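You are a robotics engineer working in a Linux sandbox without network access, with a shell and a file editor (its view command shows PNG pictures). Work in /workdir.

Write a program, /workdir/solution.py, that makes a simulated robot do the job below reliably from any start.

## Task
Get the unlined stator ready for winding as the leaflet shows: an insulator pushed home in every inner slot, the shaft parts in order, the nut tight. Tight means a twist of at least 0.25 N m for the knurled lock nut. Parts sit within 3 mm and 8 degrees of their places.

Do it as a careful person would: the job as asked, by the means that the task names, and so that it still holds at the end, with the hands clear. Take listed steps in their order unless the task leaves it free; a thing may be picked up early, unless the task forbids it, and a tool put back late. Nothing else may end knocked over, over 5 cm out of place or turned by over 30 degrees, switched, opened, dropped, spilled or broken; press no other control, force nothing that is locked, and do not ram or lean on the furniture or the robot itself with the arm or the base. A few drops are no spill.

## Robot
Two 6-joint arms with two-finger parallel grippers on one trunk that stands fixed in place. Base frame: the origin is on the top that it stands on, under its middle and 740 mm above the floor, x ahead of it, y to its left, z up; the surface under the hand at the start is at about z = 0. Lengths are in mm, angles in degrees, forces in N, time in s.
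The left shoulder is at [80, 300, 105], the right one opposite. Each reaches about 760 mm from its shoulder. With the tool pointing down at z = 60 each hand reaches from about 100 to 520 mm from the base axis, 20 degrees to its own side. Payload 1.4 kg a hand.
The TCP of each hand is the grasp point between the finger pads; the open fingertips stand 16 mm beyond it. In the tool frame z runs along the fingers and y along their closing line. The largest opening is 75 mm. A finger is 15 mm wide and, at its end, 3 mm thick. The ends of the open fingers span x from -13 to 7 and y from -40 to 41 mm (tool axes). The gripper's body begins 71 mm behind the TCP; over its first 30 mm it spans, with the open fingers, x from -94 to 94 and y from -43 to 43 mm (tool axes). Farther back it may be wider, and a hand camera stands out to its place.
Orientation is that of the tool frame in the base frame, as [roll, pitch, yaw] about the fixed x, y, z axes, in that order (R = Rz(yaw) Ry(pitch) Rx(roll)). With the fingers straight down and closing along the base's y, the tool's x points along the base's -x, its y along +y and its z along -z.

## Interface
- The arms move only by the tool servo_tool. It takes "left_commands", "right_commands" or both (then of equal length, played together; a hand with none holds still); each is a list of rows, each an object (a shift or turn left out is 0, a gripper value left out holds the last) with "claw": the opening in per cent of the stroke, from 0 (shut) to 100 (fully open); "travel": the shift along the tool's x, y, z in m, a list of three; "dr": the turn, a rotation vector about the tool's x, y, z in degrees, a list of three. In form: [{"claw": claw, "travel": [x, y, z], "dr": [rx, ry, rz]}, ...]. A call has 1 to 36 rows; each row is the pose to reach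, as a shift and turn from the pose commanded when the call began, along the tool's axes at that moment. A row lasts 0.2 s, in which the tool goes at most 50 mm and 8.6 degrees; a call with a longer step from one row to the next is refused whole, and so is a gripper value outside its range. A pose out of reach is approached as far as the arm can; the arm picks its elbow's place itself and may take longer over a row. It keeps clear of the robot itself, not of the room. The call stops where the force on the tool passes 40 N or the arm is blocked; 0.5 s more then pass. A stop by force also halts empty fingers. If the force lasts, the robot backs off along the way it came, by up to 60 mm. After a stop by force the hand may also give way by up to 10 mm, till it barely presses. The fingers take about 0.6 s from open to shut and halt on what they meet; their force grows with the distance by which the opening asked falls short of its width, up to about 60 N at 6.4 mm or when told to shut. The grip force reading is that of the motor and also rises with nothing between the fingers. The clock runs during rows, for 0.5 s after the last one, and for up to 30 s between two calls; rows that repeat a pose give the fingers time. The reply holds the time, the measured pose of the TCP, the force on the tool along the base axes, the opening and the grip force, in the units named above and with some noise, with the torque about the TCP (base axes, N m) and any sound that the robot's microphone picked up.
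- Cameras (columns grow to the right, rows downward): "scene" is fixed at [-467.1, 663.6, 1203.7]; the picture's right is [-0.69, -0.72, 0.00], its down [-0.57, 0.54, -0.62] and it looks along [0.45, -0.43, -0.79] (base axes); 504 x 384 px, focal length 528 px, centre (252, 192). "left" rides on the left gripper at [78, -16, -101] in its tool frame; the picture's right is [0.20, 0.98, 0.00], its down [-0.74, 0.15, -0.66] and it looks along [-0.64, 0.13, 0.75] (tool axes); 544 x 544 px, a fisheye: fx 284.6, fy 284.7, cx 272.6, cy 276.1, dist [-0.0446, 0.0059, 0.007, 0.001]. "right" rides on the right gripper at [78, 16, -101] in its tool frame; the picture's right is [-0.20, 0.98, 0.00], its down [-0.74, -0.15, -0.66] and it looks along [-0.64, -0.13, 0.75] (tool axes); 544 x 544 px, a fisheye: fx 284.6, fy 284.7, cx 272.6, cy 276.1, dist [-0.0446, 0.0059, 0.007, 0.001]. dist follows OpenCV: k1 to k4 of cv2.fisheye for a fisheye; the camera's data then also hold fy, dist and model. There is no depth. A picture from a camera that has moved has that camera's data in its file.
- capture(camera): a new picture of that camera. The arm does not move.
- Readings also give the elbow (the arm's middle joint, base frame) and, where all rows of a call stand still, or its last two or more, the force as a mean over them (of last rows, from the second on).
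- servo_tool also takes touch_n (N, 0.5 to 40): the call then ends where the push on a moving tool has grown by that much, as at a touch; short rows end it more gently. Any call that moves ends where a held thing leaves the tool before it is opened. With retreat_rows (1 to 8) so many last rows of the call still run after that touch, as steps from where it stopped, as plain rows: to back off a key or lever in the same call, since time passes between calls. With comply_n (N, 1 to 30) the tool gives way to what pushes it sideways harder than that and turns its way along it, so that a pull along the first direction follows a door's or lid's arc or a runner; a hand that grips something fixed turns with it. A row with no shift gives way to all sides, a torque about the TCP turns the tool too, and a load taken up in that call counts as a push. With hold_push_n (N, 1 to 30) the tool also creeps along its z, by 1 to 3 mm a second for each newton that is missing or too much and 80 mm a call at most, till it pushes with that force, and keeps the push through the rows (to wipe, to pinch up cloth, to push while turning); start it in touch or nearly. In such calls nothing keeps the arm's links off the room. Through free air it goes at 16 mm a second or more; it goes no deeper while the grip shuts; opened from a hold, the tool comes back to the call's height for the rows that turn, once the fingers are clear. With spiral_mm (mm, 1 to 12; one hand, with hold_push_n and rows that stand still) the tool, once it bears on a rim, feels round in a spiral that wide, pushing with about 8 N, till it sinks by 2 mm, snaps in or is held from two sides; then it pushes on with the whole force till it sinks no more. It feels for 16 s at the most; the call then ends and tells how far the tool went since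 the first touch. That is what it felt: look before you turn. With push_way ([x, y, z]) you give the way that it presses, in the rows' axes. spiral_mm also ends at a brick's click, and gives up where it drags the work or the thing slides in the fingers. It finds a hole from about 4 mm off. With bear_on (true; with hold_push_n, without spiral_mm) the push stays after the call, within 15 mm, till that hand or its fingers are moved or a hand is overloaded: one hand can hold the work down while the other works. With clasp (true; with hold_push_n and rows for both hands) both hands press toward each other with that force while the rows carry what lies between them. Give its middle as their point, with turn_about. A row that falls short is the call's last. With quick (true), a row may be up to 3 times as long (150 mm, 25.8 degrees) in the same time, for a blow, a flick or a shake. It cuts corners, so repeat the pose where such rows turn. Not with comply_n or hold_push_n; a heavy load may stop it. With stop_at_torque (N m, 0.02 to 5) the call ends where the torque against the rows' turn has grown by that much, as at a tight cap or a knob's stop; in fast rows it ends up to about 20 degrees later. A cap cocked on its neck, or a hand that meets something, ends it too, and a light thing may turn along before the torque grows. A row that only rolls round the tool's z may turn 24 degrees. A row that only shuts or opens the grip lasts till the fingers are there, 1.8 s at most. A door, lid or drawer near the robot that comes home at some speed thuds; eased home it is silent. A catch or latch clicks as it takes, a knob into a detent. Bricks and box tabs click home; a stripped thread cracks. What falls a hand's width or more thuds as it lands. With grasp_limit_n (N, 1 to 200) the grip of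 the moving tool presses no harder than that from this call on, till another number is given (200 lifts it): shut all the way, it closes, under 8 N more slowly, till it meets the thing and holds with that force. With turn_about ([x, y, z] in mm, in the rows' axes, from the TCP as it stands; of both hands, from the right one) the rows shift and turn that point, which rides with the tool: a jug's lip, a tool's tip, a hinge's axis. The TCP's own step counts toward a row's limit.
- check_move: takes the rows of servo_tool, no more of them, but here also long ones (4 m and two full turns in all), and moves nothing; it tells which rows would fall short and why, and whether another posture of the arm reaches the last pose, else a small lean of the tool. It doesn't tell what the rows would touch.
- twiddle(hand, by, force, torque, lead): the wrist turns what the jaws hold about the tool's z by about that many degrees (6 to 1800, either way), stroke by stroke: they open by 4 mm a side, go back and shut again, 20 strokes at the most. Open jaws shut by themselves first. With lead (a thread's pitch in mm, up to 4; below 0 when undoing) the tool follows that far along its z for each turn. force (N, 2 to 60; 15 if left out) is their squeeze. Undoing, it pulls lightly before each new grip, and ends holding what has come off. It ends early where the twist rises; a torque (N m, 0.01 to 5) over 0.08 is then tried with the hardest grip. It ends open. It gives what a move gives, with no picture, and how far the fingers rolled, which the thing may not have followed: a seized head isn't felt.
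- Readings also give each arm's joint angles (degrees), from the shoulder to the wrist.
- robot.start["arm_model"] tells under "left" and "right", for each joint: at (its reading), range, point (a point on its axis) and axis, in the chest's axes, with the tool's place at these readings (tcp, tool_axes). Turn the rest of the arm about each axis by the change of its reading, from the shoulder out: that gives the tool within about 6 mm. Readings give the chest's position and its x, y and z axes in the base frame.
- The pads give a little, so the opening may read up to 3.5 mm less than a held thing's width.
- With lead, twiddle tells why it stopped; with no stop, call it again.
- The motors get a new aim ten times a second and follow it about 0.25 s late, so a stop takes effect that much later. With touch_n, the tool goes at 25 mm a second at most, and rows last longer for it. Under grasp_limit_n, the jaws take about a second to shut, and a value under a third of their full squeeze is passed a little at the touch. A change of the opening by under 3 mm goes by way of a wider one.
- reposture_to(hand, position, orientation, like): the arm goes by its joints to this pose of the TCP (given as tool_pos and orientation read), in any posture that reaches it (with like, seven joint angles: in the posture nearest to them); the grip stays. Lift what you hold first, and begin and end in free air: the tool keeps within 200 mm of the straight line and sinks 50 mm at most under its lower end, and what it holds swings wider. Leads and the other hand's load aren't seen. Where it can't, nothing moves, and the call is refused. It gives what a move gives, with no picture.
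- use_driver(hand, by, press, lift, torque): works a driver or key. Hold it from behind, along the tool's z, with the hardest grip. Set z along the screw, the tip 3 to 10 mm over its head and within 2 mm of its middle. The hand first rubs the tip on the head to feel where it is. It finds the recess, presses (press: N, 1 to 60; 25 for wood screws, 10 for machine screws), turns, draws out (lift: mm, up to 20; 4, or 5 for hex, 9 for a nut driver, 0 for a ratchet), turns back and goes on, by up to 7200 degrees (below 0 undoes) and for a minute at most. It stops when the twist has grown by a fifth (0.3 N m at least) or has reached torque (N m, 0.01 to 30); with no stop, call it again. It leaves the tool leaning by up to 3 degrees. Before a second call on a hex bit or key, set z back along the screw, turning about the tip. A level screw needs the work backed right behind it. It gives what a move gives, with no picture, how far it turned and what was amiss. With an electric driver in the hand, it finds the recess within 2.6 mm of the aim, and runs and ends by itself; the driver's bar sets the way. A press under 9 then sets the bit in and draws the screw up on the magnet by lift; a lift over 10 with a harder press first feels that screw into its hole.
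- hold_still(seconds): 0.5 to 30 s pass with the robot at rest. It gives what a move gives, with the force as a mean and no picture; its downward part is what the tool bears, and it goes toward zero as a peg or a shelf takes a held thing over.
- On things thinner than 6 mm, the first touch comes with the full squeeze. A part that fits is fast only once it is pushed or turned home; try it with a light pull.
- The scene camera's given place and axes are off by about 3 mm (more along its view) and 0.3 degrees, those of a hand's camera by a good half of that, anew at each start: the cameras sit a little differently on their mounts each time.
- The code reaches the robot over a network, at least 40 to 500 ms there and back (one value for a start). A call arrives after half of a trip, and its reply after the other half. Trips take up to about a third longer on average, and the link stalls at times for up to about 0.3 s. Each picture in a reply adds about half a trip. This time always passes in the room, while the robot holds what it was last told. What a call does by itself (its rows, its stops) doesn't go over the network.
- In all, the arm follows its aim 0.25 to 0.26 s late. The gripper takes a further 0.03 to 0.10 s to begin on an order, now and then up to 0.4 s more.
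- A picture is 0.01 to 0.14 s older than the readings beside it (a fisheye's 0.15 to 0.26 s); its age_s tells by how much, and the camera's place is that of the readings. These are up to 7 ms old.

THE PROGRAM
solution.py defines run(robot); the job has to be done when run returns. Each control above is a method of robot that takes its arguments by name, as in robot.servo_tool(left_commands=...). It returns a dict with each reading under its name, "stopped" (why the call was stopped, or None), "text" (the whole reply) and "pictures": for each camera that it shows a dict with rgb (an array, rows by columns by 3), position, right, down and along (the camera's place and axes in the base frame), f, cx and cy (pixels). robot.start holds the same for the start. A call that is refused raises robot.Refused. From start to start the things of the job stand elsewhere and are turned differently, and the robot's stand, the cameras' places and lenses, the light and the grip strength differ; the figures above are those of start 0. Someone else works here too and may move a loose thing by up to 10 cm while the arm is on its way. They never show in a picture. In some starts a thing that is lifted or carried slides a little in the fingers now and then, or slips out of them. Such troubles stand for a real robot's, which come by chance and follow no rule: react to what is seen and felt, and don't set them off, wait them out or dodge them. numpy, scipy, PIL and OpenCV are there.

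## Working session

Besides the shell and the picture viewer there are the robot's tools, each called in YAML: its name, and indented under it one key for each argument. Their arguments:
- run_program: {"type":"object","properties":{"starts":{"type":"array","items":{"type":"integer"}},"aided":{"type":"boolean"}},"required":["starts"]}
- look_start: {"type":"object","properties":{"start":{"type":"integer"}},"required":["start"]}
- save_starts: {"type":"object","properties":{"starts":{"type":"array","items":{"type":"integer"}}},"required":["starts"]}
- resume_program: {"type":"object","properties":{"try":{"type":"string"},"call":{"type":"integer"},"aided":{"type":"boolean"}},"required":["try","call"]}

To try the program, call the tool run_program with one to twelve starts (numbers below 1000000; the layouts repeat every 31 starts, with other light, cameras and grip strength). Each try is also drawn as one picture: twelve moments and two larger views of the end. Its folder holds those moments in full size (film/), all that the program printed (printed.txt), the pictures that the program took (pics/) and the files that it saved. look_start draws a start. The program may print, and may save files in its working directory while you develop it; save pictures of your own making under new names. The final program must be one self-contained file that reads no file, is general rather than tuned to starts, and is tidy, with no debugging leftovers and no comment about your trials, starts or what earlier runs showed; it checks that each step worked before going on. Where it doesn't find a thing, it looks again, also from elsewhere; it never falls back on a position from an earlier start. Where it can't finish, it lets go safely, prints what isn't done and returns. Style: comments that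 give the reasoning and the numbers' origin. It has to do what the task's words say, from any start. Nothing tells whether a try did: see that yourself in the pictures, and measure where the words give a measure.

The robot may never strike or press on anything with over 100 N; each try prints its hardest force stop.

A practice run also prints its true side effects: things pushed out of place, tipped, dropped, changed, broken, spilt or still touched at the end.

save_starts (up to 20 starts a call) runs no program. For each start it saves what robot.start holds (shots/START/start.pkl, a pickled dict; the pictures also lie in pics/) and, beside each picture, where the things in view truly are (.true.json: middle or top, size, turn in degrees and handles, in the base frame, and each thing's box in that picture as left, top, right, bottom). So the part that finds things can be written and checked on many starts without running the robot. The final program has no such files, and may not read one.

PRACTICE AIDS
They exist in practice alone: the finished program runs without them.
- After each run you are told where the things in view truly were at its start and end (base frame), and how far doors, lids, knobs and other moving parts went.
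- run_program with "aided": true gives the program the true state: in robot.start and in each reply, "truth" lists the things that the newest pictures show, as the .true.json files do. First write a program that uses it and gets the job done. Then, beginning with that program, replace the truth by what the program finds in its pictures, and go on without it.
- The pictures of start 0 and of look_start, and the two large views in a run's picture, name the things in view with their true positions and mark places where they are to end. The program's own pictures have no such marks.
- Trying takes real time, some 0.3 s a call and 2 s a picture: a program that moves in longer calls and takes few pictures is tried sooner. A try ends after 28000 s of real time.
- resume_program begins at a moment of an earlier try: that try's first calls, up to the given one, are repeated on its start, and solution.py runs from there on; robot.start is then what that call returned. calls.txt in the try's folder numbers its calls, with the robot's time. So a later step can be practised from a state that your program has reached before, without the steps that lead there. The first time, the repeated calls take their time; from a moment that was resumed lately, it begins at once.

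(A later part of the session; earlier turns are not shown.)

run_program:
  starts: [0,3,4,5,6,8,12,17]
  aided: true

```text
start 0: the program ran to its end; ended at 840 s after 448 calls; force stops 0; side effects: none; picture: runs/024_start0/film.png
truly, at the start (base frame, mm): slot insulator middle [141.0, 460.0, 16.0], turned 78.0 degrees; slot insulator middle [182.0, 381.0, 16.0], turned -119.0 degrees; slot insulator middle [305.0, 354.0, 16.0], turned 147.0 degrees; slot insulator middle [238.0, 327.0, 28.0], turned -4.0 degrees; slot insulator middle [322.0, 295.0, 16.0], turned -4.0 degrees; slot insulator middle [234.0, 259.0, 28.0], turned -4.0 degrees; slot insulator middle [399.0, 237.0, 16.0], turned -169.0 degrees; slot insulator middle [396.0, 28.0, 16.0], turned 84.0 degrees; slot insulator middle [289.0, -61.0, 16.0], turned -75.0 degrees; slot insulator middle [164.0, -15.0, 28.0], turned 163.0 degrees; slot insulator middle [140.0, -52.0, 28.0], turned -11.0 degrees; slot insulator middle [134.0, -86.0, 28.0], turned -11.0 degrees; slot insulator middle [104.0, -146.0, 28.0], turned -13.0 degrees; slot insulator middle [106.0, -186.0, 16.0], turned -143.0 degrees; red hub guard middle [338.0, 477.0, 6.0], turned -139.0 degrees; brass shaft spacer middle [351.0, 247.0, 17.0], turned 120.0 degrees
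truly, at the end (base frame, mm): slot insulator middle [250.0, 119.0, 73.0], turned 140.0 degrees; slot insulator middle [182.0, 381.0, 16.0], turned -119.0 degrees; slot insulator middle [306.0, 131.0, 73.0], turned 63.0 degrees; slot insulator middle [249.0, 62.0, 73.0], turned -141.0 degrees; slot insulator middle [264.0, 49.0, 73.0], turned -117.0 degrees; slot insulator middle [321.0, 118.0, 73.0], turned 37.0 degrees; slot insulator middle [266.0, 131.0, 73.0], turned 115.0 degrees; slot insulator middle [286.0, 136.0, 73.0], turned 89.0 degrees; slot insulator middle [320.0, 61.0, 73.0], turned -40.0 degrees; slot insulator middle [240.0, 80.0, 73.0], turned -168.0 degrees; slot insulator middle [284.0, 44.0, 73.0], turned -90.0 degrees; slot insulator middle [304.0, 48.0, 73.0], turned -65.0 degrees; slot insulator middle [329.0, 79.0, 73.0], turned -14.0 degrees; slot insulator middle [106.0, -186.0, 16.0], turned -143.0 degrees; red hub guard middle [338.0, 477.0, 6.0], turned -139.0 degrees; brass shaft spacer middle [351.0, 247.0, 17.0], turned 120.0 degrees
 of reach, approached as far as the arm can
    418 MISHAP the right arm stopped: right hand out of reach, approached as far as the arm can
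STEP n=419 t=784 insulator [ 107.7 -187.8   15.6] up right yaw -69 lean 33 -> 0
    421 match 0.84
    421 close look True [ 0.1 -0.3  0.   0.   0.  -0.4]
the right arm stopped: right hand out of reach, approached as far as the arm can
    422 MISHAP the right arm stopped: right hand out of reach, approached as far as the arm can
STEP n=423 t=788 insulator [180.7 379.6  15.6] up left yaw -90 lean 33 -> 6
    426 match 0.83
    426 close look True [-0.4  0.3  0.   0.   0.   0.4]
the left arm stopped: left hand out of reach, approached as far as the arm can
    427 MISHAP the left arm stopped: left hand out of reach, approached as far as the arm can
STEP n=428 t=801 insulator [180.3 379.9  15.6] up left yaw -90 lean 33 -> 6
    430 match 0.83
    430 close look True [-0.1 -0.1  0.   0.   0.  -1.2]
the left arm stopped: left hand out of reach, approached as far as the arm can
    431 MISHAP the left arm stopped: left hand out of reach, approached as far as the arm can
STEP n=432 t=804 insulator [ 107.8 -188.1   15.6] up right yaw -69 lean 33 -> 0
the right arm stopped: right hand out of reach, approached as far as the arm can
    434 MISHAP the right arm stopped: right hand out of reach, approached as far as the arm can
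STEP n=435 t=816 insulator [ 107.8 -188.1   15.6] up right yaw -69 lean 33 -> 0
the right arm stopped: right hand out of reach, approached as far as the arm can
    436 MISHAP the right arm stopped: right hand out of reach, approached as far as the arm can
STEP n=437 t=818 insulator [180.3 379.8  15.6] up left yaw -90 lean 33 -> 6
    440 match 0.82
    440 close look True [-0.2  0.3  0.   0.   0.   0.4]
the left arm stopped: left hand out of reach, approached as far as the arm can
    441 MISHAP the left arm stopped: left hand out of reach, approached as far as the arm can
STEP n=442 t=831 insulator [180.1 380.1  15.6] up left yaw -90 lean 33 -> 6
    444 match 0.83
    444 close look True [ 0.7 -0.1  0.   0.   0.   0.8]
the left arm stopped: left hand out of reach, approached as far as the arm can
    445 MISHAP the left arm stopped: left hand out of reach, approached as far as the arm can
END ['line 3 of the slots', 'push the insulators home', 'put on the red hub guard', 'put on the brass spacer', 'put on the green index plate', 'put on the black collar', 'put on the lock nut', 'tighten the nut'] 839.6

start 3: the program ran to its end; ended at 1146 s after 633 calls; force stops 0; side effects: none; picture: runs/024_start3/film.png
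truly, at the start (base frame, mm): slot insulator middle [155.0, 560.0, 16.0], turned 109.0 degrees; slot insulator middle [137.0, 504.0, 16.0], turned -56.0 degrees; slot insulator middle [136.0, 458.0, 16.0], turned -6.0 degrees; slot insulator middle [219.0, 424.0, 28.0], turned 1.0 degrees; slot insulator middle [276.0, 396.0, 16.0], turned 26.0 degrees; slot insulator middle [312.0, 317.0, 16.0], turned -46.0 degrees; slot insulator middle [178.0, 245.0, 16.0], turned -40.0 degrees; slot insulator middle [140.0, 32.0, 16.0], turned 147.0 degrees; slot insulator middle [231.0, -8.0, 28.0], turned 0.0 degrees; slot insulator middle [286.0, -57.0, 16.0], turned -42.0 degrees; slot insulator middle [231.0, -76.0, 28.0], turned 0.0 degrees; slot insulator middle [181.0, -107.0, 16.0], turned -44.0 degrees; slot insulator middle [78.0, -153.0, 16.0], turned -116.0 degrees; red hub guard middle [484.0, 461.0, 6.0], turned 2.0 degrees; brass shaft spacer middle [255.0, 588.0, 17.0], turned 49.0 degrees; green index plate middle [343.0, -112.0, 5.0], turned 0.0 degrees
truly, at the end (base frame, mm): slot insulator middle [264.0, 149.0, 73.0], turned -117.0 degrees; slot insulator middle [322.0, 218.0, 73.0], turned 38.0 degrees; slot insulator middle [320.0, 161.0, 73.0], turned -39.0 degrees; slot insulator middle [304.0, 148.0, 73.0], turned -66.0 degrees; slot insulator middle [284.0, 144.0, 73.0], turned -92.0 degrees; slot insulator middle [286.0, 236.0, 73.0], turned 89.0 degrees; slot insulator middle [240.0, 181.0, 73.0], turned -169.0 degrees; slot insulator middle [241.0, 201.0, 73.0], turned 166.0 degrees; slot insulator middle [266.0, 232.0, 73.0], turned 115.0 degrees; slot insulator middle [248.0, 162.0, 73.0], turned -143.0 degrees; slot insulator middle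 [330.0, 199.0, 73.0], turned 11.0 degrees; slot insulator middle [306.0, 231.0, 73.0], turned 63.0 degrees; slot insulator middle [329.0, 179.0, 73.0], turned -14.0 degrees; slot insulator middle [250.0, 219.0, 73.0], turned 139.0 degrees; red hub guard middle [484.0, 461.0, 6.0], turned 2.0 degrees; green index plate middle [343.0, -112.0, 5.0], turned 0.0 degrees
0.7]
    551 pushed [-0.7 -0.1  0.3] left -0.2
    558 inspect 3 [[-0.1 -0.5  0.2]
 [ 0.  -0.3  0.4]
 [-0.1 -0.7  0.2]]
    558 cuffs [[6.4 6.9 6.4 7.2 8.8 8.7 8.7 8.7 8.4 6.9 6.1 5.6 6.1 4.3]
 [0.  0.5 0.5 1.  2.  2.5 1.  1.5 1.  1.5 0.5 1.  0.5 0. ]]
    558 on the shaft? red hub guard 0.16 -3.0
    560 lock 6 [0.5 0.  0.4]
    562 lock 6 [0.1 0.1 0.5]
    564 pushed [ 0.1 -0.3 -0.9] left 0.73
    567 lock 11 [-0.8 -0.6  0.1]
    569 lock 12 [-0.8 -0.9 -0.2]
    571 pushed [-3.2 -0.1  1. ] left -2.6
    578 inspect 3 [[ 0.1 -0.4  0.2]
 [ 0.3 -0.2  0.4]
 [-0.2 -0.2  0.3]]
    578 cuffs [[6.7 7.  6.3 7.  8.8 8.6 8.7 8.7 8.5 7.  6.  5.5 5.9 4.3]
 [0.  0.5 1.  1.  2.5 1.  1.  1.5 2.  1.5 1.  1.  1.  0. ]]
    578 on the shaft? red hub guard 0.16 -3.0
the insulator in slot 5 didn't feel home
    578 MISHAP the insulator in slot 5 didn't feel home
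    580 lock 13 [-0.8 -0.2 -0.1]
    582 lock 12 [ 0.  -0.   0.1]
    584 pushed [-2.4  0.8  0.8] left -2.02
    588 lock 14 [0.2 0.1 0.5]
    590 lock 14 [ 0.7 -0.3  0.6]
    592 pushed [-0.3 -0.5  0.2] left -0.16
    599 inspect 3 [[-0.1 -0.2  0.3]
 [ 0.2 -0.2  0.4]
 [-0.1  0.   0.4]]
    599 cuffs [[ 6.7  7.   6.3  7.   8.9  8.6  8.7  8.5  8.5  7.   6.   5.4  5.6  4.3]
 [ 0.   1.   0.5  1.   2.5  2.5  1.   1.5  1.   1.5  1.   0.   0.5 -0.5]]
    599 on the shaft? red hub guard 0.16 -3.0
    601 lock 13 [-1.4 -0.9 -0.4]
    603 lock 13 [ 0.7 -0.2  0.3]
    605 pushed [-2.2  1.   1.1] left -1.87
    608 lock 12 [-0.7 -0.3  0.4]
    610 lock 12 [-0.4 -0.4  0.7]
    612 pushed [-2.2  0.   1.6] left -2.32
    619 inspect 3 [[ 0.1 -0.4  0.3]
 [ 0.3 -0.4  0.4]
 [ 0.  -0.6  0.3]]
    619 cuffs [[6.7 7.1 6.2 7.5 8.7 8.8 8.7 8.7 8.4 7.  6.  5.6 5.7 4.2]
 [0.  1.5 0.5 1.  2.  2.5 1.  1.5 2.  1.5 0.5 1.  0.5 0. ]]
    619 on the shaft? red hub guard 0.16 -3.0
    621 lock 13 [0.7 0.5 0.6]
    623 lock 13 [ 0.6 -0.1  0.3]
    625 pushed [-2.6  1.5  1.4] left -2.53
    632 inspect 3 [[ 0.2 -0.4  0.3]
 [ 0.3 -0.4  0.4]
 [ 0.1 -0.2  0.4]]
    632 cuffs [[ 6.8  7.1  6.1  7.3  8.7  8.7  8.7  8.7  8.4  7.1  5.9  5.3  5.9  4.3]
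 [ 1.5  1.   0.5  1.   2.   2.5  1.   1.5  2.   1.5  1.   1.5  1.  -0.5]]
    632 on the shaft? red hub guard 0.16 -3.0
the insulator in slot 4 didn't feel home
    632 MISHAP the insulator in slot 4 didn't feel home
END ['push the insulators home', 'put on the red hub guard', 'put on the brass spacer', 'put on the green index plate', 'put on the black collar', 'put on the lock nut', 'tighten the nut'] 1145.9

start 4: the program ran to its end; ended at 2674 s after 1318 calls; force stops 0; side effects: none; picture: runs/024_start4/film.png
truly, at the start (base frame, mm): slot insulator middle [97.0, 496.0, 16.0], turned 69.0 degrees; slot insulator middle [290.0, 457.0, 16.0], turned 110.0 degrees; slot insulator middle [140.0, 392.0, 16.0], turned -8.0 degrees; slot insulator middle [316.0, 371.0, 16.0], turned 128.0 degrees; slot insulator middle [269.0, 345.0, 16.0], turned 103.0 degrees; slot insulator middle [160.0, 300.0, 16.0], turned 52.0 degrees; slot insulator middle [309.0, 261.0, 16.0], turned 101.0 degrees; slot insulator middle [358.0, 142.0, 16.0], turned -54.0 degrees; slot insulator middle [205.0, -29.0, 6.0], turned 8.0 degrees; slot insulator middle [334.0, -29.0, 16.0], turned 163.0 degrees; slot insulator middle [151.0, -87.0, 28.0], turned -4.0 degrees; slot insulator middle [148.0, -121.0, 28.0], turned -4.0 degrees; slot insulator middle [309.0, -183.0, 26.0], turned -1.0 degrees; slot insulator middle [164.0, -239.0, 16.0], turned 95.0 degrees; red hub guard middle [364.0, 253.0, 6.0], turned -98.0 degrees; brass shaft spacer middle [280.0, 514.0, 17.0], turned 119.0 degrees
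truly, at the end (base frame, mm): slot insulator middle [279.0, 129.0, 73.0], turned -13.0 degrees; slot insulator middle [255.0, 181.0, 73.0], turned 64.0 degrees; slot insulator middle [235.0, 186.0, 73.0], turned 89.0 degrees; slot insulator middle [271.0, 168.0, 73.0], turned 39.0 degrees; slot insulator middle [279.0, 150.0, 73.0], turned 11.0 degrees; slot insulator middle [270.0, -27.0, 16.0], turned -36.0 degrees; red hub guard middle [364.0, 253.0, 6.0], turned -98.0 degrees; brass shaft spacer middle [280.0, 514.0, 17.0], turned 119.0 degrees; green index plate middle [299.0, -164.0, 5.0], turned -8.0 degrees; black shaft collar middle [23.0, -152.0, 10.0], turned -36.0 degrees; knurled lock nut middle [220.0, -257.0, 7.0], turned 3.0 degrees; red test plug middle [202.0, -476.0, 6.0], turned -90.0 degrees; red test plug middle [202.0, -434.0, 6.0], turned -90.0 degrees; black test plug middle [202.0, -391.0, 6.0], turned -90.0 degrees; insulator peg board middle [195.0, 363.0, 12.0], turned -88.0 degrees; black test plug middle [202.0, -349.0, 6.0], turned -90.0 degrees
1.   1.5  1.5  2. ]]
the insulator in slot 4 didn't feel home
    730 MISHAP the insulator in slot 4 didn't feel home
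    732 lock 14 [-0.9 -0.1  0.4]
    734 lock 12 [ 0.1 -0.6  0.6]
    736 pushed [-1.7 -0.2  1. ] left -0.86
the right arm can't reach that far
    788 MISHAP the right arm can't reach that far
the right arm can't reach that far
    811 MISHAP the right arm can't reach that far
the right arm can't reach that far
    834 MISHAP the right arm can't reach that far
the right arm can't reach that far
    857 MISHAP the right arm can't reach that far
the right arm can't reach that far
    880 MISHAP the right arm can't reach that far
the right arm can't reach that far
    903 MISHAP the right arm can't reach that far
the right arm can't reach that far
    926 MISHAP the right arm can't reach that far
the right arm can't reach that far
    949 MISHAP the right arm can't reach that far
the right arm can't reach that far
    972 MISHAP the right arm can't reach that far
the right arm can't reach that far
    995 MISHAP the right arm can't reach that far
the right arm can't reach that far
    1018 MISHAP the right arm can't reach that far
the right arm can't reach that far
    1041 MISHAP the right arm can't reach that far
the right arm can't reach that far
    1064 MISHAP the right arm can't reach that far
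the right arm can't reach that far
    1087 MISHAP the right arm can't reach that far
the right arm can't reach that far
    1110 MISHAP the right arm can't reach that far
the right arm can't reach that far
    1133 MISHAP the right arm can't reach that far
the right arm can't reach that far
    1156 MISHAP the right arm can't reach that far
the right arm can't reach that far
    1179 MISHAP the right arm can't reach that far
the right arm can't reach that far
    1202 MISHAP the right arm can't reach that far
the right arm can't reach that far
    1225 MISHAP the right arm can't reach that far
the right arm can't reach that far
    1248 MISHAP the right arm can't reach that far
the right arm can't reach that far
    1271 MISHAP the right arm can't reach that far
the right arm can't reach that far
    1294 MISHAP the right arm can't reach that far
the right arm can't reach that far
    1317 MISHAP the right arm can't reach that far
END ['line 1 of the slots', 'push the insulators home', 'put on the red hub guard', 'put on the brass spacer', 'put on the green index plate', 'put on the black collar', 'put on the lock nut', 'tighten the nut'] 2674.2

start 5: the program ran to its end; ended at 1685 s after 771 calls; force stops 0; side effects: none; picture: runs/024_start5/film.png
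truly, at the start (base frame, mm): slot insulator middle [267.0, 356.0, 16.0], turned 36.0 degrees; slot insulator middle [365.0, 276.0, 16.0], turned -165.0 degrees; slot insulator middle [231.0, 256.0, 28.0], turned 0.0 degrees; slot insulator middle [414.0, 232.0, 16.0], turned -46.0 degrees; slot insulator middle [178.0, 179.0, 16.0], turned -25.0 degrees; slot insulator middle [132.0, 48.0, 16.0], turned 5.0 degrees; slot insulator middle [149.0, -90.0, 16.0], turned 25.0 degrees; slot insulator middle [282.0, -126.0, 6.0], turned -65.0 degrees; slot insulator middle [335.0, -150.0, 16.0], turned 149.0 degrees; slot insulator middle [235.0, -249.0, 28.0], turned 0.0 degrees; slot insulator middle [235.0, -283.0, 28.0], turned 0.0 degrees; slot insulator middle [296.0, -341.0, 11.0], turned -4.0 degrees; slot insulator middle [361.0, -316.0, 16.0], turned -170.0 degrees; slot insulator middle [171.0, -394.0, 6.0], turned 2.0 degrees; red hub guard middle [373.0, 140.0, 6.0], turned 155.0 degrees; brass shaft spacer middle [299.0, 194.0, 17.0], turned -78.0 degrees
truly, at the end (base frame, mm): slot insulator middle [240.0, -20.0, 73.0], turned -168.0 degrees; slot insulator middle [249.0, 19.0, 73.0], turned 141.0 degrees; slot insulator middle [305.0, 31.0, 73.0], turned 64.0 degrees; slot insulator middle [284.0, -56.0, 73.0], turned -91.0 degrees; slot insulator middle [320.0, -39.0, 73.0], turned -39.0 degrees; slot insulator middle [304.0, -51.0, 73.0], turned -65.0 degrees; slot insulator middle [329.0, 0.0, 73.0], turned 12.0 degrees; slot insulator middle [321.0, 18.0, 73.0], turned 39.0 degrees; slot insulator middle [265.0, 31.0, 73.0], turned 115.0 degrees; slot insulator middle [329.0, -21.0, 73.0], turned -14.0 degrees; slot insulator middle [240.0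, 0.0, 73.0], turned 166.0 degrees; slot insulator middle [285.0, 36.0, 73.0], turned 90.0 degrees; slot insulator middle [249.0, -38.0, 73.0], turned -142.0 degrees; slot insulator middle [264.0, -51.0, 73.0], turned -118.0 degrees; red hub guard middle [373.0, 140.0, 6.0], turned 155.0 degrees; brass shaft spacer middle [299.0, 194.0, 17.0], turned -78.0 degrees
.5 2.5 1.  1.  1.5]]
    680 on the shaft? red hub guard 0.22 -3.0
    682 lock 11 [-0.5 -0.3 -0.1]
    684 lock 12 [-0.8 -0.1  0.1]
    686 pushed [-0.8 -0.4  0.2] left -0.08
    689 lock 13 [-0.6  0.6  1. ]
    691 lock 13 [-0.1  0.2  1.3]
    693 pushed [-2.7  1.3  1.4] left -2.33
    696 lock 8 [-0.3 -0.7  0.6]
    698 lock 6 [ 0.1 -1.   0.6]
    700 pushed [ 0.7  1.4 -1.1] left 0.5
    707 inspect 3 [[-0.5 -0.1 -0.7]
 [-0.9 -0.  -0.6]
 [-0.9 -0.2 -0.6]]
    707 cuffs [[ 8.4  6.2  7.6  8.4  8.2  8.   9.2  9.2  8.8  8.9  9.1  9.1  8.4  7.8]
 [ 2.   1.5  0.   1.   0.5  1.5  1.5  2.5  1.   1.5 -0.5  1.   1.   1.5]]
    707 on the shaft? red hub guard 0.23 -3.0
    709 lock 12 [-1.1 -0.4  0.3]
    711 lock 11 [-0.3  0.  -0.4]
    713 pushed [-3.7 -0.2  0.9] left -2.77
    720 inspect 3 [[-0.8  0.1 -0.6]
 [-0.6 -0.1 -0.6]
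 [-0.7 -0.4 -0.6]]
    720 cuffs [[8.3 6.  7.4 8.2 8.1 7.9 9.1 9.2 8.8 8.8 9.1 9.  8.4 7.7]
 [1.  1.5 0.5 1.5 1.5 1.5 1.5 2.5 1.  1.  2.5 1.  1.  1.5]]
    720 on the shaft? red hub guard 0.22 -3.0
the insulator in slot 0 didn't feel home
    720 MISHAP the insulator in slot 0 didn't feel home
    723 lock 13 [-0.7 -0.2  0.5]
    725 lock 13 [-0.2  0.3  0.6]
    727 pushed [-2.7 -0.8  1.1] left -2.12
    730 lock 11 [-0.7  1.  -0.1]
    732 lock 12 [-0.5  0.5  0.2]
    734 pushed [-4.2 -0.3  0.7] left -2.82
    741 inspect 3 [[-0.2  0.2 -0.7]
 [-0.8  0.3 -0.7]
 [-0.3 -0.  -0.6]]
    741 cuffs [[ 7.4  7.4  8.6  9.2  9.   8.9  8.7  8.7  8.   7.1  7.3  7.1  6.   8. ]
 [ 1.5  0.5  2.   2.   0.5  1.   1.5  0.5  1.5  1.5  1.5  1.5 -0.5  0.5]]
    741 on the shaft? red hub guard 0.22 -2.5
the insulator in slot 10 didn't feel home
    741 MISHAP the insulator in slot 10 didn't feel home
    743 lock 13 [-0.5  0.3  0.3]
    745 lock 13 [-0.4 -0.1  0.5]
    747 pushed [-3.   0.9  0.9] left -1.99
    751 lock 11 [-0.3 -0.8  0.4]
    753 lock 11 [-0.5 -0.5  0.2]
    755 pushed [ 0.1 -0.4  0.5] left -0.47
    762 inspect 3 [[-0.4 -0.3 -0.8]
 [-0.6 -0.3 -0.6]
 [-0.9 -0.4 -0.6]]
    762 cuffs [[8.2 5.8 7.8 8.2 8.1 7.9 9.1 9.2 8.8 8.8 9.1 9.  8.3 7.8]
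 [1.  1.5 0.  1.  0.5 1.5 2.  3.  1.  1.5 2.5 1.  1.  1.5]]
    762 on the shaft? red hub guard 0.22 -3.0
    764 lock 14 [-0.2 -0.   1.2]
    766 lock 14 [-0.1 -0.   0.8]
    768 pushed [-0.   0.5  0.7] left -0.72
END ['push the insulators home', 'put on the red hub guard', 'put on the brass spacer', 'put on the green index plate', 'put on the black collar', 'put on the lock nut', 'tighten the nut'] 1685.2

start 6: the program ran to its end; ended at 4309 s after 2279 calls; force stops 0; side effects: none; picture: runs/024_start6/film.png
truly, at the start (base frame, mm): slot insulator middle [287.0, 393.0, 16.0], turned 82.0 degrees; slot insulator middle [281.0, 294.0, 16.0], turned -14.0 degrees; slot insulator middle [185.0, 243.0, 16.0], turned 75.0 degrees; slot insulator middle [269.0, 226.0, 16.0], turned -141.0 degrees; slot insulator middle [406.0, 190.0, 16.0], turned -140.0 degrees; slot insulator middle [231.0, 154.0, 28.0], turned 0.0 degrees; slot insulator middle [157.0, 40.0, 16.0], turned 166.0 degrees; slot insulator middle [277.0, -119.0, 16.0], turned 27.0 degrees; slot insulator middle [156.0, -302.0, 28.0], turned -4.0 degrees; slot insulator middle [267.0, -317.0, 16.0], turned -71.0 degrees; slot insulator middle [272.0, -378.0, 16.0], turned 20.0 degrees; red hub guard middle [376.0, 56.0, 6.0], turned 123.0 degrees; brass shaft spacer middle [364.0, 376.0, 17.0], turned 106.0 degrees; green index plate middle [323.0, -247.0, 5.0], turned 18.0 degrees; black shaft collar middle [107.0, -50.0, 10.0], turned -142.0 degrees; knurled lock nut middle [359.0, -324.0, 7.0], turned 151.0 degrees
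truly, at the end (base frame, mm): slot insulator middle [266.0, 31.0, 73.0], turned 115.0 degrees; slot insulator middle [321.0, -39.0, 73.0], turned -39.0 degrees; slot insulator middle [305.0, -52.0, 73.0], turned -65.0 degrees; slot insulator middle [330.0, -21.0, 73.0], turned -13.0 degrees; slot insulator middle [330.0, 0.0, 73.0], turned 13.0 degrees; red hub guard middle [285.0, -10.0, 84.0], turned 123.0 degrees; brass shaft spacer middle [286.0, -10.0, 107.0], turned 54.0 degrees; green index plate middle [285.0, -10.0, 129.0], turned 75.0 degrees; black shaft collar middle [286.0, -10.0, 144.0], turned -94.0 degrees; knurled lock nut middle [285.0, -10.0, 166.0], turned 131.0 degrees; black test plug middle [252.0, -499.0, 6.0], turned -90.0 degrees; label middle [162.0, 685.0, 76.0], turned -90.0 degrees; black test plug middle [252.0, -541.0, 6.0], turned -90.0 degrees; red test plug middle [252.0, -584.0, 6.0], turned -90.0 degrees; red test plug middle [252.0, -626.0, 6.0], turned -90.0 degrees; label feeder middle [211.0, 685.0, 38.0], turned -90.0 degrees
0
    609 wind 9 False 0.1 0.09 [0.  0.4 2. ] 35.0
    610 wind 18 False 0.11 0.09 [0.2 0.4 1.9] 35.0
    611 wind 24 False 0.09 0.1 [0.3 0.  1.3] 35.0
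the nut isn't on the shaft
    615 MISHAP the nut isn't on the shaft
    622 inspect 3 [[ 0.4 -0.5 -0.4]
 [-0.  -0.4 -0.2]
 [-0.2  0.1 -0.2]]
no lock nut is to be seen
    677 MISHAP no lock nut is to be seen
    683 inspect 3 [[ 0.   0.  -0.4]
 [-0.3  0.3 -0.3]
 [ 0.3 -0.6 -0.3]]
no lock nut is within reach
    793 MISHAP no lock nut is within reach
no lock nut is within reach
    848 MISHAP no lock nut is within reach
no lock nut is within reach
    903 MISHAP no lock nut is within reach
no lock nut is within reach
    958 MISHAP no lock nut is within reach
no lock nut is within reach
    1013 MISHAP no lock nut is within reach
no lock nut is within reach
    1068 MISHAP no lock nut is within reach
no lock nut is within reach
    1123 MISHAP no lock nut is within reach
no lock nut is within reach
    1178 MISHAP no lock nut is within reach
no lock nut is within reach
    1233 MISHAP no lock nut is within reach
no lock nut is within reach
    1288 MISHAP no lock nut is within reach
no lock nut is within reach
    1343 MISHAP no lock nut is within reach
no lock nut is within reach
    1398 MISHAP no lock nut is within reach
no lock nut is within reach
    1453 MISHAP no lock nut is within reach
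no lock nut is within reach
    1508 MISHAP no lock nut is within reach
no lock nut is within reach
    1563 MISHAP no lock nut is within reach
no lock nut is within reach
    1618 MISHAP no lock nut is within reach
no lock nut is within reach
    1673 MISHAP no lock nut is within reach
no lock nut is within reach
    1728 MISHAP no lock nut is within reach
no lock nut is within reach
    1783 MISHAP no lock nut is within reach
no lock nut is within reach
    1838 MISHAP no lock nut is within reach
no lock nut is within reach
    1893 MISHAP no lock nut is within reach
no lock nut is within reach
    1948 MISHAP no lock nut is within reach
no lock nut is within reach
    2003 MISHAP no lock nut is within reach
no lock nut is within reach
    2058 MISHAP no lock nut is within reach
no lock nut is within reach
    2113 MISHAP no lock nut is within reach
no lock nut is within reach
    2168 MISHAP no lock nut is within reach
no lock nut is within reach
    2223 MISHAP no lock nut is within reach
no lock nut is within reach
    2278 MISHAP no lock nut is within reach
END ['put on the lock nut', 'tighten the nut'] 4309.2

start 8: the program ran to its end; ended at 924 s after 493 calls; force stops 0; side effects: none; picture: runs/024_start8/film.png
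truly, at the start (base frame, mm): slot insulator middle [202.0, 440.0, 16.0], turned 170.0 degrees; slot insulator middle [327.0, 340.0, 16.0], turned -2.0 degrees; slot insulator middle [235.0, 311.0, 28.0], turned -2.0 degrees; slot insulator middle [234.0, 277.0, 28.0], turned -2.0 degrees; slot insulator middle [164.0, 229.0, 16.0], turned -161.0 degrees; slot insulator middle [186.0, 170.0, 6.0], turned -85.0 degrees; slot insulator middle [303.0, 145.0, 16.0], turned -162.0 degrees; slot insulator middle [182.0, 36.0, 16.0], turned 124.0 degrees; slot insulator middle [154.0, -2.0, 16.0], turned 161.0 degrees; slot insulator middle [221.0, -143.0, 28.0], turned 3.0 degrees; slot insulator middle [290.0, -189.0, 16.0], turned -136.0 degrees; slot insulator middle [224.0, -211.0, 28.0], turned 3.0 degrees; slot insulator middle [372.0, -277.0, 16.0], turned 24.0 degrees; slot insulator middle [224.0, -383.0, 16.0], turned -157.0 degrees; red hub guard middle [138.0, 94.0, 6.0], turned 6.0 degrees; brass shaft spacer middle [396.0, 321.0, 17.0], turned -136.0 degrees
truly, at the end (base frame, mm): slot insulator middle [285.0, 86.0, 73.0], turned 91.0 degrees; slot insulator middle [330.0, 50.0, 73.0], turned 13.0 degrees; slot insulator middle [305.0, 81.0, 73.0], turned 64.0 degrees; slot insulator middle [249.0, 12.0, 73.0], turned -142.0 degrees; slot insulator middle [330.0, 29.0, 73.0], turned -15.0 degrees; slot insulator middle [186.0, 173.0, 6.0], turned -90.0 degrees; slot insulator middle [321.0, 68.0, 73.0], turned 39.0 degrees; slot insulator middle [305.0, -2.0, 73.0], turned -64.0 degrees; slot insulator middle [249.0, 69.0, 73.0], turned 141.0 degrees; slot insulator middle [240.0, 30.0, 73.0], turned -168.0 degrees; slot insulator middle [265.0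, -1.0, 73.0], turned -115.0 degrees; slot insulator middle [240.0, 50.0, 73.0], turned 167.0 degrees; slot insulator middle [321.0, 11.0, 73.0], turned -39.0 degrees; slot insulator middle [285.0, -6.0, 73.0], turned -91.0 degrees; red hub guard middle [138.0, 94.0, 6.0], turned 6.0 degrees; brass shaft spacer middle [396.0, 321.0, 17.0], turned -136.0 degrees
ying left yaw 74 lean 44 -> ('bench', array([296.2, 477.8,  -0.8]), 'up')
the right arm stopped: right hand out of reach, approached as far as the arm can
    473 MISHAP the right arm stopped: right hand out of reach, approached as far as the arm can
STEP n=474 t=895 insulator [186.  174.    5.9] lying right yaw 74 lean 44 -> ('bench', array([ 372.2, -182.2,   -0.8]), 'up')
    476 match 0.78
    476 close look True [-0.5 -0.1  0.   0.   0.   0.8]
the right arm stopped: right hand out of reach, approached as far as the arm can
    477 MISHAP the right arm stopped: right hand out of reach, approached as far as the arm can
STEP n=478 t=901 insulator [185.4 173.7   5.9] lying left yaw 74 lean 44 -> ('bench', array([296.2, 477.8,  -0.8]), 'up')
the right arm stopped: right hand out of reach, approached as far as the arm can
    479 MISHAP the right arm stopped: right hand out of reach, approached as far as the arm can
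STEP n=480 t=904 insulator [185.4 173.7   5.9] lying right yaw 74 lean 44 -> ('bench', array([ 372.2, -182.2,   -0.8]), 'up')
    482 match 0.78
    482 close look True [-0.  -0.3  0.  -0.  -0.  -0.4]
the right arm stopped: right hand out of reach, approached as far as the arm can
    483 MISHAP the right arm stopped: right hand out of reach, approached as far as the arm can
STEP n=484 t=910 insulator [185.4 173.5   5.9] lying left yaw 74 lean 44 -> ('bench', array([296.2, 477.8,  -0.8]), 'up')
the right arm stopped: right hand out of reach, approached as far as the arm can
    485 MISHAP the right arm stopped: right hand out of reach, approached as far as the arm can
STEP n=486 t=914 insulator [185.4 173.5   5.9] lying right yaw 74 lean 44 -> ('bench', array([ 372.2, -182.2,   -0.8]), 'up')
    488 match 0.76
    488 close look True [-0.  -0.   0.   0.   0.  -0.4]
the right arm stopped: right hand out of reach, approached as far as the arm can
    489 MISHAP the right arm stopped: right hand out of reach, approached as far as the arm can
STEP n=490 t=919 insulator [185.4 173.6   5.9] lying left yaw 74 lean 44 -> ('bench', array([296.2, 477.8,  -0.8]), 'up')
the right arm stopped: right hand out of reach, approached as far as the arm can
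    491 MISHAP the right arm stopped: right hand out of reach, approached as far as the arm can
END ['line 1 of the slots', 'push the insulators home', 'put on the red hub guard', 'put on the brass spacer', 'put on the green index plate', 'put on the black collar', 'put on the lock nut', 'tighten the nut'] 923.9

start 12: the program ran to its end; ended at 3960 s after 2324 calls; force stops 0; side effects: none; picture: runs/024_start12/film.png
truly, at the start (base frame, mm): slot insulator middle [137.0, 236.0, 16.0], turned 30.0 degrees; slot insulator middle [313.0, 204.0, 16.0], turned -85.0 degrees; slot insulator middle [274.0, 175.0, 16.0], turned 141.0 degrees; slot insulator middle [390.0, 132.0, 16.0], turned 103.0 degrees; slot insulator middle [415.0, 91.0, 16.0], turned 89.0 degrees; slot insulator middle [380.0, 45.0, 16.0], turned -178.0 degrees; slot insulator middle [157.0, -56.0, 16.0], turned -153.0 degrees; slot insulator middle [150.0, -150.0, 16.0], turned 163.0 degrees; slot insulator middle [303.0, -239.0, 6.0], turned 100.0 degrees; slot insulator middle [234.0, -303.0, 28.0], turned 1.0 degrees; slot insulator middle [234.0, -337.0, 28.0], turned 1.0 degrees; slot insulator middle [235.0, -371.0, 28.0], turned 1.0 degrees; slot insulator middle [288.0, -392.0, 16.0], turned 117.0 degrees; slot insulator middle [301.0, -472.0, 16.0], turned 121.0 degrees; red hub guard middle [380.0, -60.0, 6.0], turned 138.0 degrees; brass shaft spacer middle [90.0, 170.0, 17.0], turned 68.0 degrees
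truly, at the end (base frame, mm): slot insulator middle [305.0, -69.0, 73.0], turned 63.0 degrees; slot insulator middle [265.0, -108.0, 84.0], turned -9.0 degrees; slot insulator middle [265.0, -68.0, 73.0], turned 115.0 degrees; slot insulator middle [240.0, -119.0, 73.0], turned -168.0 degrees; slot insulator middle [285.0, -64.0, 73.0], turned 89.0 degrees; slot insulator middle [240.0, -99.0, 73.0], turned 167.0 degrees; slot insulator middle [284.0, -156.0, 73.0], turned -91.0 degrees; slot insulator middle [321.0, -82.0, 73.0], turned 38.0 degrees; slot insulator middle [249.0, -81.0, 73.0], turned 139.0 degrees; slot insulator middle [304.0, -152.0, 73.0], turned -65.0 degrees; slot insulator middle [329.0, -100.0, 73.0], turned 11.0 degrees; slot insulator middle [264.0, -151.0, 73.0], turned -117.0 degrees; slot insulator middle [329.0, -121.0, 73.0], turned -16.0 degrees; red hub guard middle [380.0, -60.0, 6.0], turned 138.0 degrees; brass shaft spacer middle [90.0, 170.0, 17.0], turned 68.0 degrees; green index plate middle [141.0, -184.0, 5.0], turned -97.0 degrees
64
    781 lock 7 [-0.6 -0.5  0.2]
    783 lock 6 [-0.7 -0.6  0.7]
    785 pushed [ 1.8  0.  -1.4] left 0.2
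no insulator is within reach
    841 MISHAP no insulator is within reach
no insulator is within reach
    896 MISHAP no insulator is within reach
no insulator is within reach
    951 MISHAP no insulator is within reach
no insulator is within reach
    1006 MISHAP no insulator is within reach
no insulator is within reach
    1061 MISHAP no insulator is within reach
no insulator is within reach
    1116 MISHAP no insulator is within reach
no insulator is within reach
    1171 MISHAP no insulator is within reach
no insulator is within reach
    1226 MISHAP no insulator is within reach
no insulator is within reach
    1281 MISHAP no insulator is within reach
no insulator is within reach
    1336 MISHAP no insulator is within reach
no insulator is within reach
    1391 MISHAP no insulator is within reach
no insulator is within reach
    1446 MISHAP no insulator is within reach
no insulator is within reach
    1501 MISHAP no insulator is within reach
no insulator is within reach
    1556 MISHAP no insulator is within reach
no insulator is within reach
    1611 MISHAP no insulator is within reach
no insulator is within reach
    1666 MISHAP no insulator is within reach
no insulator is within reach
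    1721 MISHAP no insulator is within reach
no insulator is within reach
    1776 MISHAP no insulator is within reach
no insulator is within reach
    1831 MISHAP no insulator is within reach
no insulator is within reach
    1886 MISHAP no insulator is within reach
no insulator is within reach
    1941 MISHAP no insulator is within reach
the right arm stopped: right hand out of reach, approached as far as the arm can
    1993 MISHAP the right arm stopped: right hand out of reach, approached as far as the arm can
no insulator is within reach
    2048 MISHAP no insulator is within reach
no insulator is within reach
    2103 MISHAP no insulator is within reach
no insulator is within reach
    2158 MISHAP no insulator is within reach
no insulator is within reach
    2213 MISHAP no insulator is within reach
no insulator is within reach
    2268 MISHAP no insulator is within reach
no insulator is within reach
    2323 MISHAP no insulator is within reach
END ['line 1 of the slots', 'push the insulators home', 'put on the red hub guard', 'put on the brass spacer', 'put on the green index plate', 'put on the black collar', 'put on the lock nut', 'tighten the nut'] 3960.0

start 17: the program crashed; ended at 137 s after 74 calls; force stops 0; side effects: none; picture: runs/024_start17/film.png
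truly, at the start (base frame, mm): slot insulator middle [148.0, 636.0, 16.0], turned -114.0 degrees; slot insulator middle [279.0, 583.0, 16.0], turned -64.0 degrees; slot insulator middle [188.0, 511.0, 16.0], turned -157.0 degrees; slot insulator middle [231.0, 488.0, 28.0], turned 0.0 degrees; slot insulator middle [176.0, 384.0, 16.0], turned -26.0 degrees; slot insulator middle [391.0, 295.0, 26.0], turned 136.0 degrees; slot insulator middle [297.0, 159.0, 16.0], turned 74.0 degrees; slot insulator middle [125.0, 125.0, 28.0], turned -4.0 degrees; slot insulator middle [394.0, 88.0, 16.0], turned 14.0 degrees; slot insulator middle [121.0, 57.0, 28.0], turned -4.0 degrees; slot insulator middle [119.0, 23.0, 28.0], turned -4.0 degrees; slot insulator middle [117.0, -11.0, 28.0], turned -4.0 degrees; slot insulator middle [307.0, -96.0, 16.0], turned -86.0 degrees; red hub guard middle [315.0, 194.0, 6.0], turned -151.0 degrees; brass shaft spacer middle [76.0, 528.0, 17.0], turned 166.0 degrees; green index plate middle [381.0, 315.0, 5.0], turned 179.0 degrees
truly, at the end (base frame, mm): slot insulator middle [148.0, 636.0, 16.0], turned -114.0 degrees; slot insulator middle [279.0, 583.0, 16.0], turned -64.0 degrees; slot insulator middle [141.0, 538.0, 16.0], turned 25.0 degrees; slot insulator middle [188.0, 511.0, 16.0], turned -157.0 degrees; slot insulator middle [231.0, 488.0, 28.0], turned 0.0 degrees; slot insulator middle [176.0, 384.0, 16.0], turned -26.0 degrees; slot insulator middle [391.0, 295.0, 26.0], turned 136.0 degrees; slot insulator middle [297.0, 159.0, 16.0], turned 74.0 degrees; slot insulator middle [125.0, 125.0, 28.0], turned -4.0 degrees; slot insulator middle [394.0, 88.0, 16.0], turned 14.0 degrees; slot insulator middle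 [121.0, 57.0, 28.0], turned -4.0 degrees; slot insulator middle [119.0, 23.0, 28.0], turned -4.0 degrees; slot insulator middle [117.0, -11.0, 28.0], turned -4.0 degrees; slot insulator middle [307.0, -96.0, 16.0], turned -86.0 degrees; red hub guard middle [315.0, 194.0, 6.0], turned -151.0 degrees; brass shaft spacer middle [76.0, 528.0, 17.0], turned 166.0 degrees
Traceback (most recent call last):
  File "solution.py", line 2247, in run
    job = begin(robot)
  File "solution.py", line 2243, in begin
    else: job.survey()
          ~~~~~~~~~~^^
  File "solution.py", line 1635, in survey
    sweep(arm, vantages(arm, stator.p + CORE_TOP * UP, 200))
    ~~~~~^^^^^^^^^^^^^^^^^^^^^^^^^^^^^^^^^^^^^^^^^^^^^^^^^^^
  File "solution.py", line 1616, in sweep
    arm.travel([angles], 2)
    ~~~~~~~~~~^^^^^^^^^^^^^
  File "solution.py", line 794, in travel
    self.follow([angles for a, b in legs for angles in self.between(a, b, 40, 7.5)], rest)
    ~~~~~~~~~~~^^^^^^^^^^^^^^^^^^^^^^^^^^^^^^^^^^^^^^^^^^^^^^^^^^^^^^^^^^^^^^^^^^^^^^^^^^^
  File "solution.py", line 768, in follow
    self.send(self.within_row_limits(commands) + commands[-1:] * rest, **options)
    ~~~~~~~~~^^^^^^^^^^^^^^^^^^^^^^^^^^^^^^^^^^^^^^^^^^^^^^^^^^^^^^^^^^^^^^^^^^^^
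  File "solution.py", line 754, in send
    raise Mishap(f"the {self.name} arm stopped: {trouble}")
<run_path>.Mishap: the right arm stopped: right hand out of reach, approached as far as the arm can
```

```bash
cd /workdir; for s in 0 3 4 5 6 8 12 17; do echo "== $s"; grep -c STEP runs/024_start$s/printed.txt; grep MISHAP runs/024_start$s/printed.txt | sed 's/^ *[0-9]* //' | sort | uniq -c; done; head -c 6000 runs/024_start0/printed.txt
```

```text
== 0
38
      1 MISHAP the insulator didn't go into slot 5
      1 MISHAP the insulator in slot 5 didn't feel home
      1 MISHAP the jaws didn't close on the insulator
     13 MISHAP the left arm stopped: left hand out of reach, approached as far as the arm can
     12 MISHAP the right arm stopped: right hand out of reach, approached as far as the arm can
== 3
15
      1 MISHAP the insulator didn't go into slot 4
      2 MISHAP the insulator in slot 4 didn't feel home
      2 MISHAP the insulator in slot 5 didn't feel home
      1 MISHAP the stator didn't show where it was, and has been looked at again
== 4
33
      4 MISHAP something is in the left hand's way
      1 MISHAP something is in the right hand's way
      3 MISHAP the insulator didn't go into slot 8
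      5 MISHAP the insulator in slot 4 didn't feel home
      1 MISHAP the insulator in slot 8 didn't feel home
      9 MISHAP the jaws didn't close on the insulator
     27 MISHAP the right arm can't reach that far
== 5
22
      1 MISHAP the insulator didn't go into slot 0
      1 MISHAP the insulator didn't go into slot 1
      2 MISHAP the insulator didn't go into slot 6
      3 MISHAP the insulator didn't go into slot 7
      1 MISHAP the insulator in slot 0 didn't feel home
      2 MISHAP the insulator in slot 10 didn't feel home
      1 MISHAP the jaws didn't close on the insulator
== 6
19
      1 MISHAP no lock nut is to be seen
     28 MISHAP no lock nut is within reach
      1 MISHAP the insulator in slot 8 didn't feel home
      1 MISHAP the nut isn't on the shaft
== 8
46
      1 MISHAP something is in the left hand's way
      1 MISHAP the insulator in slot 9 didn't feel home
     30 MISHAP the right arm stopped: right hand out of reach, approached as far as the arm can
== 12
21
      1 MISHAP no insulator is to be seen
     27 MISHAP no insulator is within reach
      1 MISHAP something is in the left hand's way
      1 MISHAP the insulator didn't go into slot 11
      3 MISHAP the insulator didn't go into slot 8
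      1 MISHAP the insulator didn't go into slot 9
      1 MISHAP the insulator in slot 13 didn't feel home
      1 MISHAP the insulator in slot 9 didn't feel home
      2 MISHAP the jaws didn't close on the insulator
      1 MISHAP the left arm stopped: left hand out of reach, approached as far as the arm can
      1 MISHAP the right arm stopped: right hand out of reach, approached as far as the arm can
== 17
0
    78 sightings [10, 7] stator [285.3  89.6   0. ]
STEP n=78 t=102 insulator [237.  327.7  27.6] up left yaw 0 lean 0 -> 8
    80 match 0.79
    80 close look True [ 1.8 -0.5  0.   0.   0.   0. ]
    81 settle 0.49 [ 0.2 -0.2  0.2 -0.2  0.2  0.4] [0. 0. 0. 0. 0. 0.]
    82 width 13.7 14.8
    85 lock 14 [ 0.3  0.1 -0. ]
    87 lock 14 [0.1 0.2 0.2]
    87 prior [ 0.8  0.  -0.2  0.  -0.4  0.3]
    87 in hand 0.6 [ 0.8  0.6 -0.5  0.  -1.7  0.3]
    88 settle 0.51 [-0.1 -0.4  0.4 -0.3 -0.3 -0.3] [ 0.  -0.   0.  -0.   0.   0.1]
    89 upright [ 0.2  1.1 -8.2 -0.2 -0.1 -0.1]
    90 down [  1.1   1.1 -11.5   0.2  -0.    0. ]
    94 pushed [-0.4 -0.7  0.7] left -0.75
STEP n=95 t=171 insulator [233.7 259.3  27.6] up left yaw 0 lean 0 -> 1
    97 match 0.77
    97 close look True [ 1.1  1.   0.   0.   0.  -2.8]
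    98 settle 1.64 [ 0.3  0.1 -0.1 -0.1  0.1  0.6] [ 0.  -0.1  0.1 -0.1 -0.   0. ]
    99 settle 0.73 [-0.2  0.1 -0.1 -0.1 -0.1 -0.1] [ 0.2 -0.1  0.  -0.2  0.   0.4]
    100 width 14.7 14.8
    103 lock 14 [ 0.2 -0.4  0.2]
    105 lock 14 [0.4 0.1 0.1]
    105 prior [ 0.9 -0.1 -0.2 -0.1 -0.2  0.1]
    105 in hand 0.68 [ 1.4  0.4  0.  -0.1 -0.4  0.1]
    106 settle 1.13 [-0.1 -0.3  0.4 -0.2  0.1 -0.2] [ 0.2 -0.   0.  -0.2  0.   0.4]
    107 settle 0.45 [-0.1  0.1 -0.2  0.2 -0.2 -0.3] [ 0.1 -0.2  0.2 -0.3  0.   0.3]
    108 upright [-0.   0.5 -5.1  0.  -0.1  0.2]
    109 down [  1.3  -0.2 -11.6   0.   -0.3   0.1]
    113 pushed [-0.8  2.1  0.9] left -0.93
STEP n=114 t=206 insulator [139.8 459.7  15.6] up left yaw 0 lean 0 -> 9
    116 match 0.83
    116 close look True [0.3 1.  0.  0.  0.  1.2]
    117 settle 1.4 [ 0.1 -0.1 -0.2  0.  -0.   0. ] [ 0.1 -0.2  0.2 -0.3  0.   0.2]
    118 settle 0.5 [ 0.   0.4 -0.2  0.1 -0.  -0. ] [ 0.2 -0.3  0.1 -0.3 -0.   0.2]
    119 width 16.8 14.8
    127 found insulator [139.2 460.7  15.6] 1.0 0.0 0.84
the jaws didn't close on the insulator
    127 MISHAP the jaws didn't close on the insulator
STEP n=128 t=231 insulator [322.  296.2  15.6] up left yaw 0 lean 0 -> 9
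    130 match 0.8
    130 close look True [ 0.6 -1.   0.   0.   0.   3.4]
    131 settle 1.45 [-0.1  0.2  0.   0.1  0.1 -0. ] [ 0.2 -0.2  0.1 -0.3 -0.   0.2]
    132 settle 0.97 [-0.   0.1  0.  -0.2  0.2  0.1] [ 0.1 -0.1  0.1 -0.2  0.1  0.2]
    133 width 14.1 14.8
    136 lock 14 [0.1 0.4 0.2]
    138 lock 14 [0.  0.  0.1]
    138 prior [ 0.7  0.1 -0.8  0.1 -0.1  0.3]
    138 in hand 0.48 [ 0.6  1.  -1.1  0.1 -0.8  0.3]
    139 settle 0.62 [-0.  -0.1 -0.   0.1 -0.1 -0.3] [ 0.1 -0.1  0.1 -0.2  0.1  0.2]
    140 upright [-0.3  0.4 -6.7  0.3  0.3 -0. ]
    141 down [  1.1   1.1 -11.6   0.1   0.   -0.1]
    145 pushed [-0.2 -0.4  0.6] left -0.63
STEP n=146 t=268 insulator [290.5 -61.1  15.6] up left yaw 0 lean 5 -> 12
    148 match 0.66
    148 close look True [-0.7 -0.6  0.   0.   0.   4.6]
    149 settle 3.19 [ 0.1  0.5 -0.  -0.   0.1 -0.2] [ 0.1 -0.1  0.1 -0.2  0.1  0.2]
    150 settle 0.74 [-0.   0.2 -0.1 -0.  -0.   0.1] [ 0.1  0.2  0.1 -0.2  0.1  0. ]
    151 width 13.9 14.8
    154 lock 14 [-0.6 -0.2  0.6]
    156 lock 14 [-0.4 -0.5 -0.1]
    156 prior [ 0.2 -0.1 -0.4 -0.1  0.   0.2]
    156 in hand 0.39 [ 0.2  0.6 -0.1 -0.1  0.8  0.2]
    157 settle 3.04 [ 0.1 -0.4 -0.  -0.1  0.   0.3] [ 0.1  0.2  0.  -0.2  0.1  0.1]
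    158 settle 2.44 [-0.1 -0.3 -0.2  0.3 -0.1 -0.1] [ 0.2 -0.   0.  -0.3  0.1  0.3]
    159 settle 0.49 [-0.1  0.1 -0.3  0.3 -0.2 -0.1] [ 0.1 -0.2 -0.1 -0.1  0.   0.2]
    160 upright [-0.6  0.7 -3.7  0.3 -0.1 -0. ]
    161 wiggled 10.47
    162 down [  1.8   1.  -10.4   0.2  -0.1  -0.4]
    166 pushed [-0.3 -0.   0.6] left -0.54
STEP n=167 t=304 insulator [305.3 354.6  15.6] up left yaw 0 lean 12 -> 2
    169 match 0.85
    169 close look True [-1.4  0.3  0.   0.   0.  -2. ]
    170 settle 0.69 [-0.  -0.   0.   0.1 -0.1 -0.1] [ 0.1 -0.2 -0.1 -0.  -0.   0.2]
    171 width 13.9 14.8
    174 lock 13 [0.1 0.2 0.2]
    176 lock 13 [-0.2 -0.4  0.4]
    176 prior [ 0.5  0.  -0.   0.   0.1  0. ]
    176 in hand 0.75 [-1.1  0.6 -0.7  0.  -0.2  0. ]
    177 settle 1.14 [ 0.1  0.1  0.1 -0.1  0.1  0.2] [ 0.1 -0.2 -0.1 -0.  -0.   0.2]
    178 settle 1.36 [-0.1  0.3 -0.  -0.1  0.   0. ] [ 0.2 -0.1 -0.1 -0.1  0.   0.3]
    179 settle 0.46 [ 0.1  0.  -0.1  0.1  0.2  0.2] [ 0.2  0.  -0.1 -0.2  0.   0.3]
    180 upright [ 0.9 -0.4 -6.   0.2 -0.6 -0.2]
    181 down [  1.8  -0.3 -11.5   0.1  -0.6  -0.2]
    185 pushed [-1.9  0.7  1.7] left -2.01
STEP n=186 t=340 insulator [397.7  28.1  15.6] up left yaw -13 lean 0 -> 3
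    188 match 0.82
    188 close look True [-1.1  0.6  0.   0.   0.  -1.4]
    189 settle 3.28 [-0.   0.2  0.3 -0.1  0.2  0.1] [ 0.2  0.  -0.1 -0.1  0.1  0.3]
    190 settle 1.02 [-0.   0.2 -0.1  0.3 -0.1 -0.2] [ 0.1  0.2  0.  -0.2  0.2  0.4]
    191 width 14.3 14.79
    194 lock 13 [ 0.1 -0.2  0.1]
    196 lock 14 [ 0.2 -0.1  0.1]
    196 prior [ 0.3  0.2 -0.8  0.4 -0.  -0.3]
    196 in hand 0.75 [-0.1  1.2 -1.3  0.3 -0.5 -0.3]
    197 settle 1.75 [ 0.  -0.4  0.   0.1 -0.1  0.2] [ 0.1  0.2  0.  -0.2  0.2  0.3]
    198 settle 1.2 [ 0.1 -0.2 -0.   0.1  0.  -0.3] [ 0.2 -0.   0.  -0.1  0.1  0.4]
    199 upright [-0.1 -0.9 -5.9  0.3 -0.3  0.1]
    200 down [ 0.6 -0.6 -9.8 -0.3  0.  -0. ]
    204 pushed [-0.3  2.   0.6] left -0.6
STEP n=205 t=374 insulator [ 103.6 -147.4   27.6] up left yaw 0 lean 5 -> 13
    207 match 0.63
    207 close look True [ 1.2  0.5  0.   0.   0.  -2.6]
    208 settle 2.6 [-0.2 -0.2  0.9 -0.6  0.1  0.1] [ 0.2 -0.1  0.  -0.1  0.1  0.4]
    209 settle 3.83 [-0.1 -0.1 -0.6  0.3 -0.2 -0.4] [ 0.1 -0.2  0.5 -0.4  0.2  0.4]
    210 settle 0.47 [-0.1 -0.1  0.1 -0.2 -0.1 -0.4] [ 0.  -0.3  0.2 -0.3  0.1  0.2]
    211 width 14.5 14.8
    214 lock 14 [-0.7 -0.   0. ]
    216 lock 14 [-0.2  0.   0.1]
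    216 prior [ 1.  -0.2  0.8 -0.2  0.2 -0.1]
    216 in hand 0.47 [ 3.2 -0.1  1.3 -0.2 -3.3 -0.1]
    217 settle 0.72 [ 0.  -0.1 -0.   0.  -0.1 -0. ] [-0.  -0.3  0.2 -0.3  0.1  0.1]
    218 upright [ 1.  -0.2 -6.1 -0.2 -0.3 -0.1]
    219 down [  3.   -0.3 -11.9  -0.2  -0.5   0.
```

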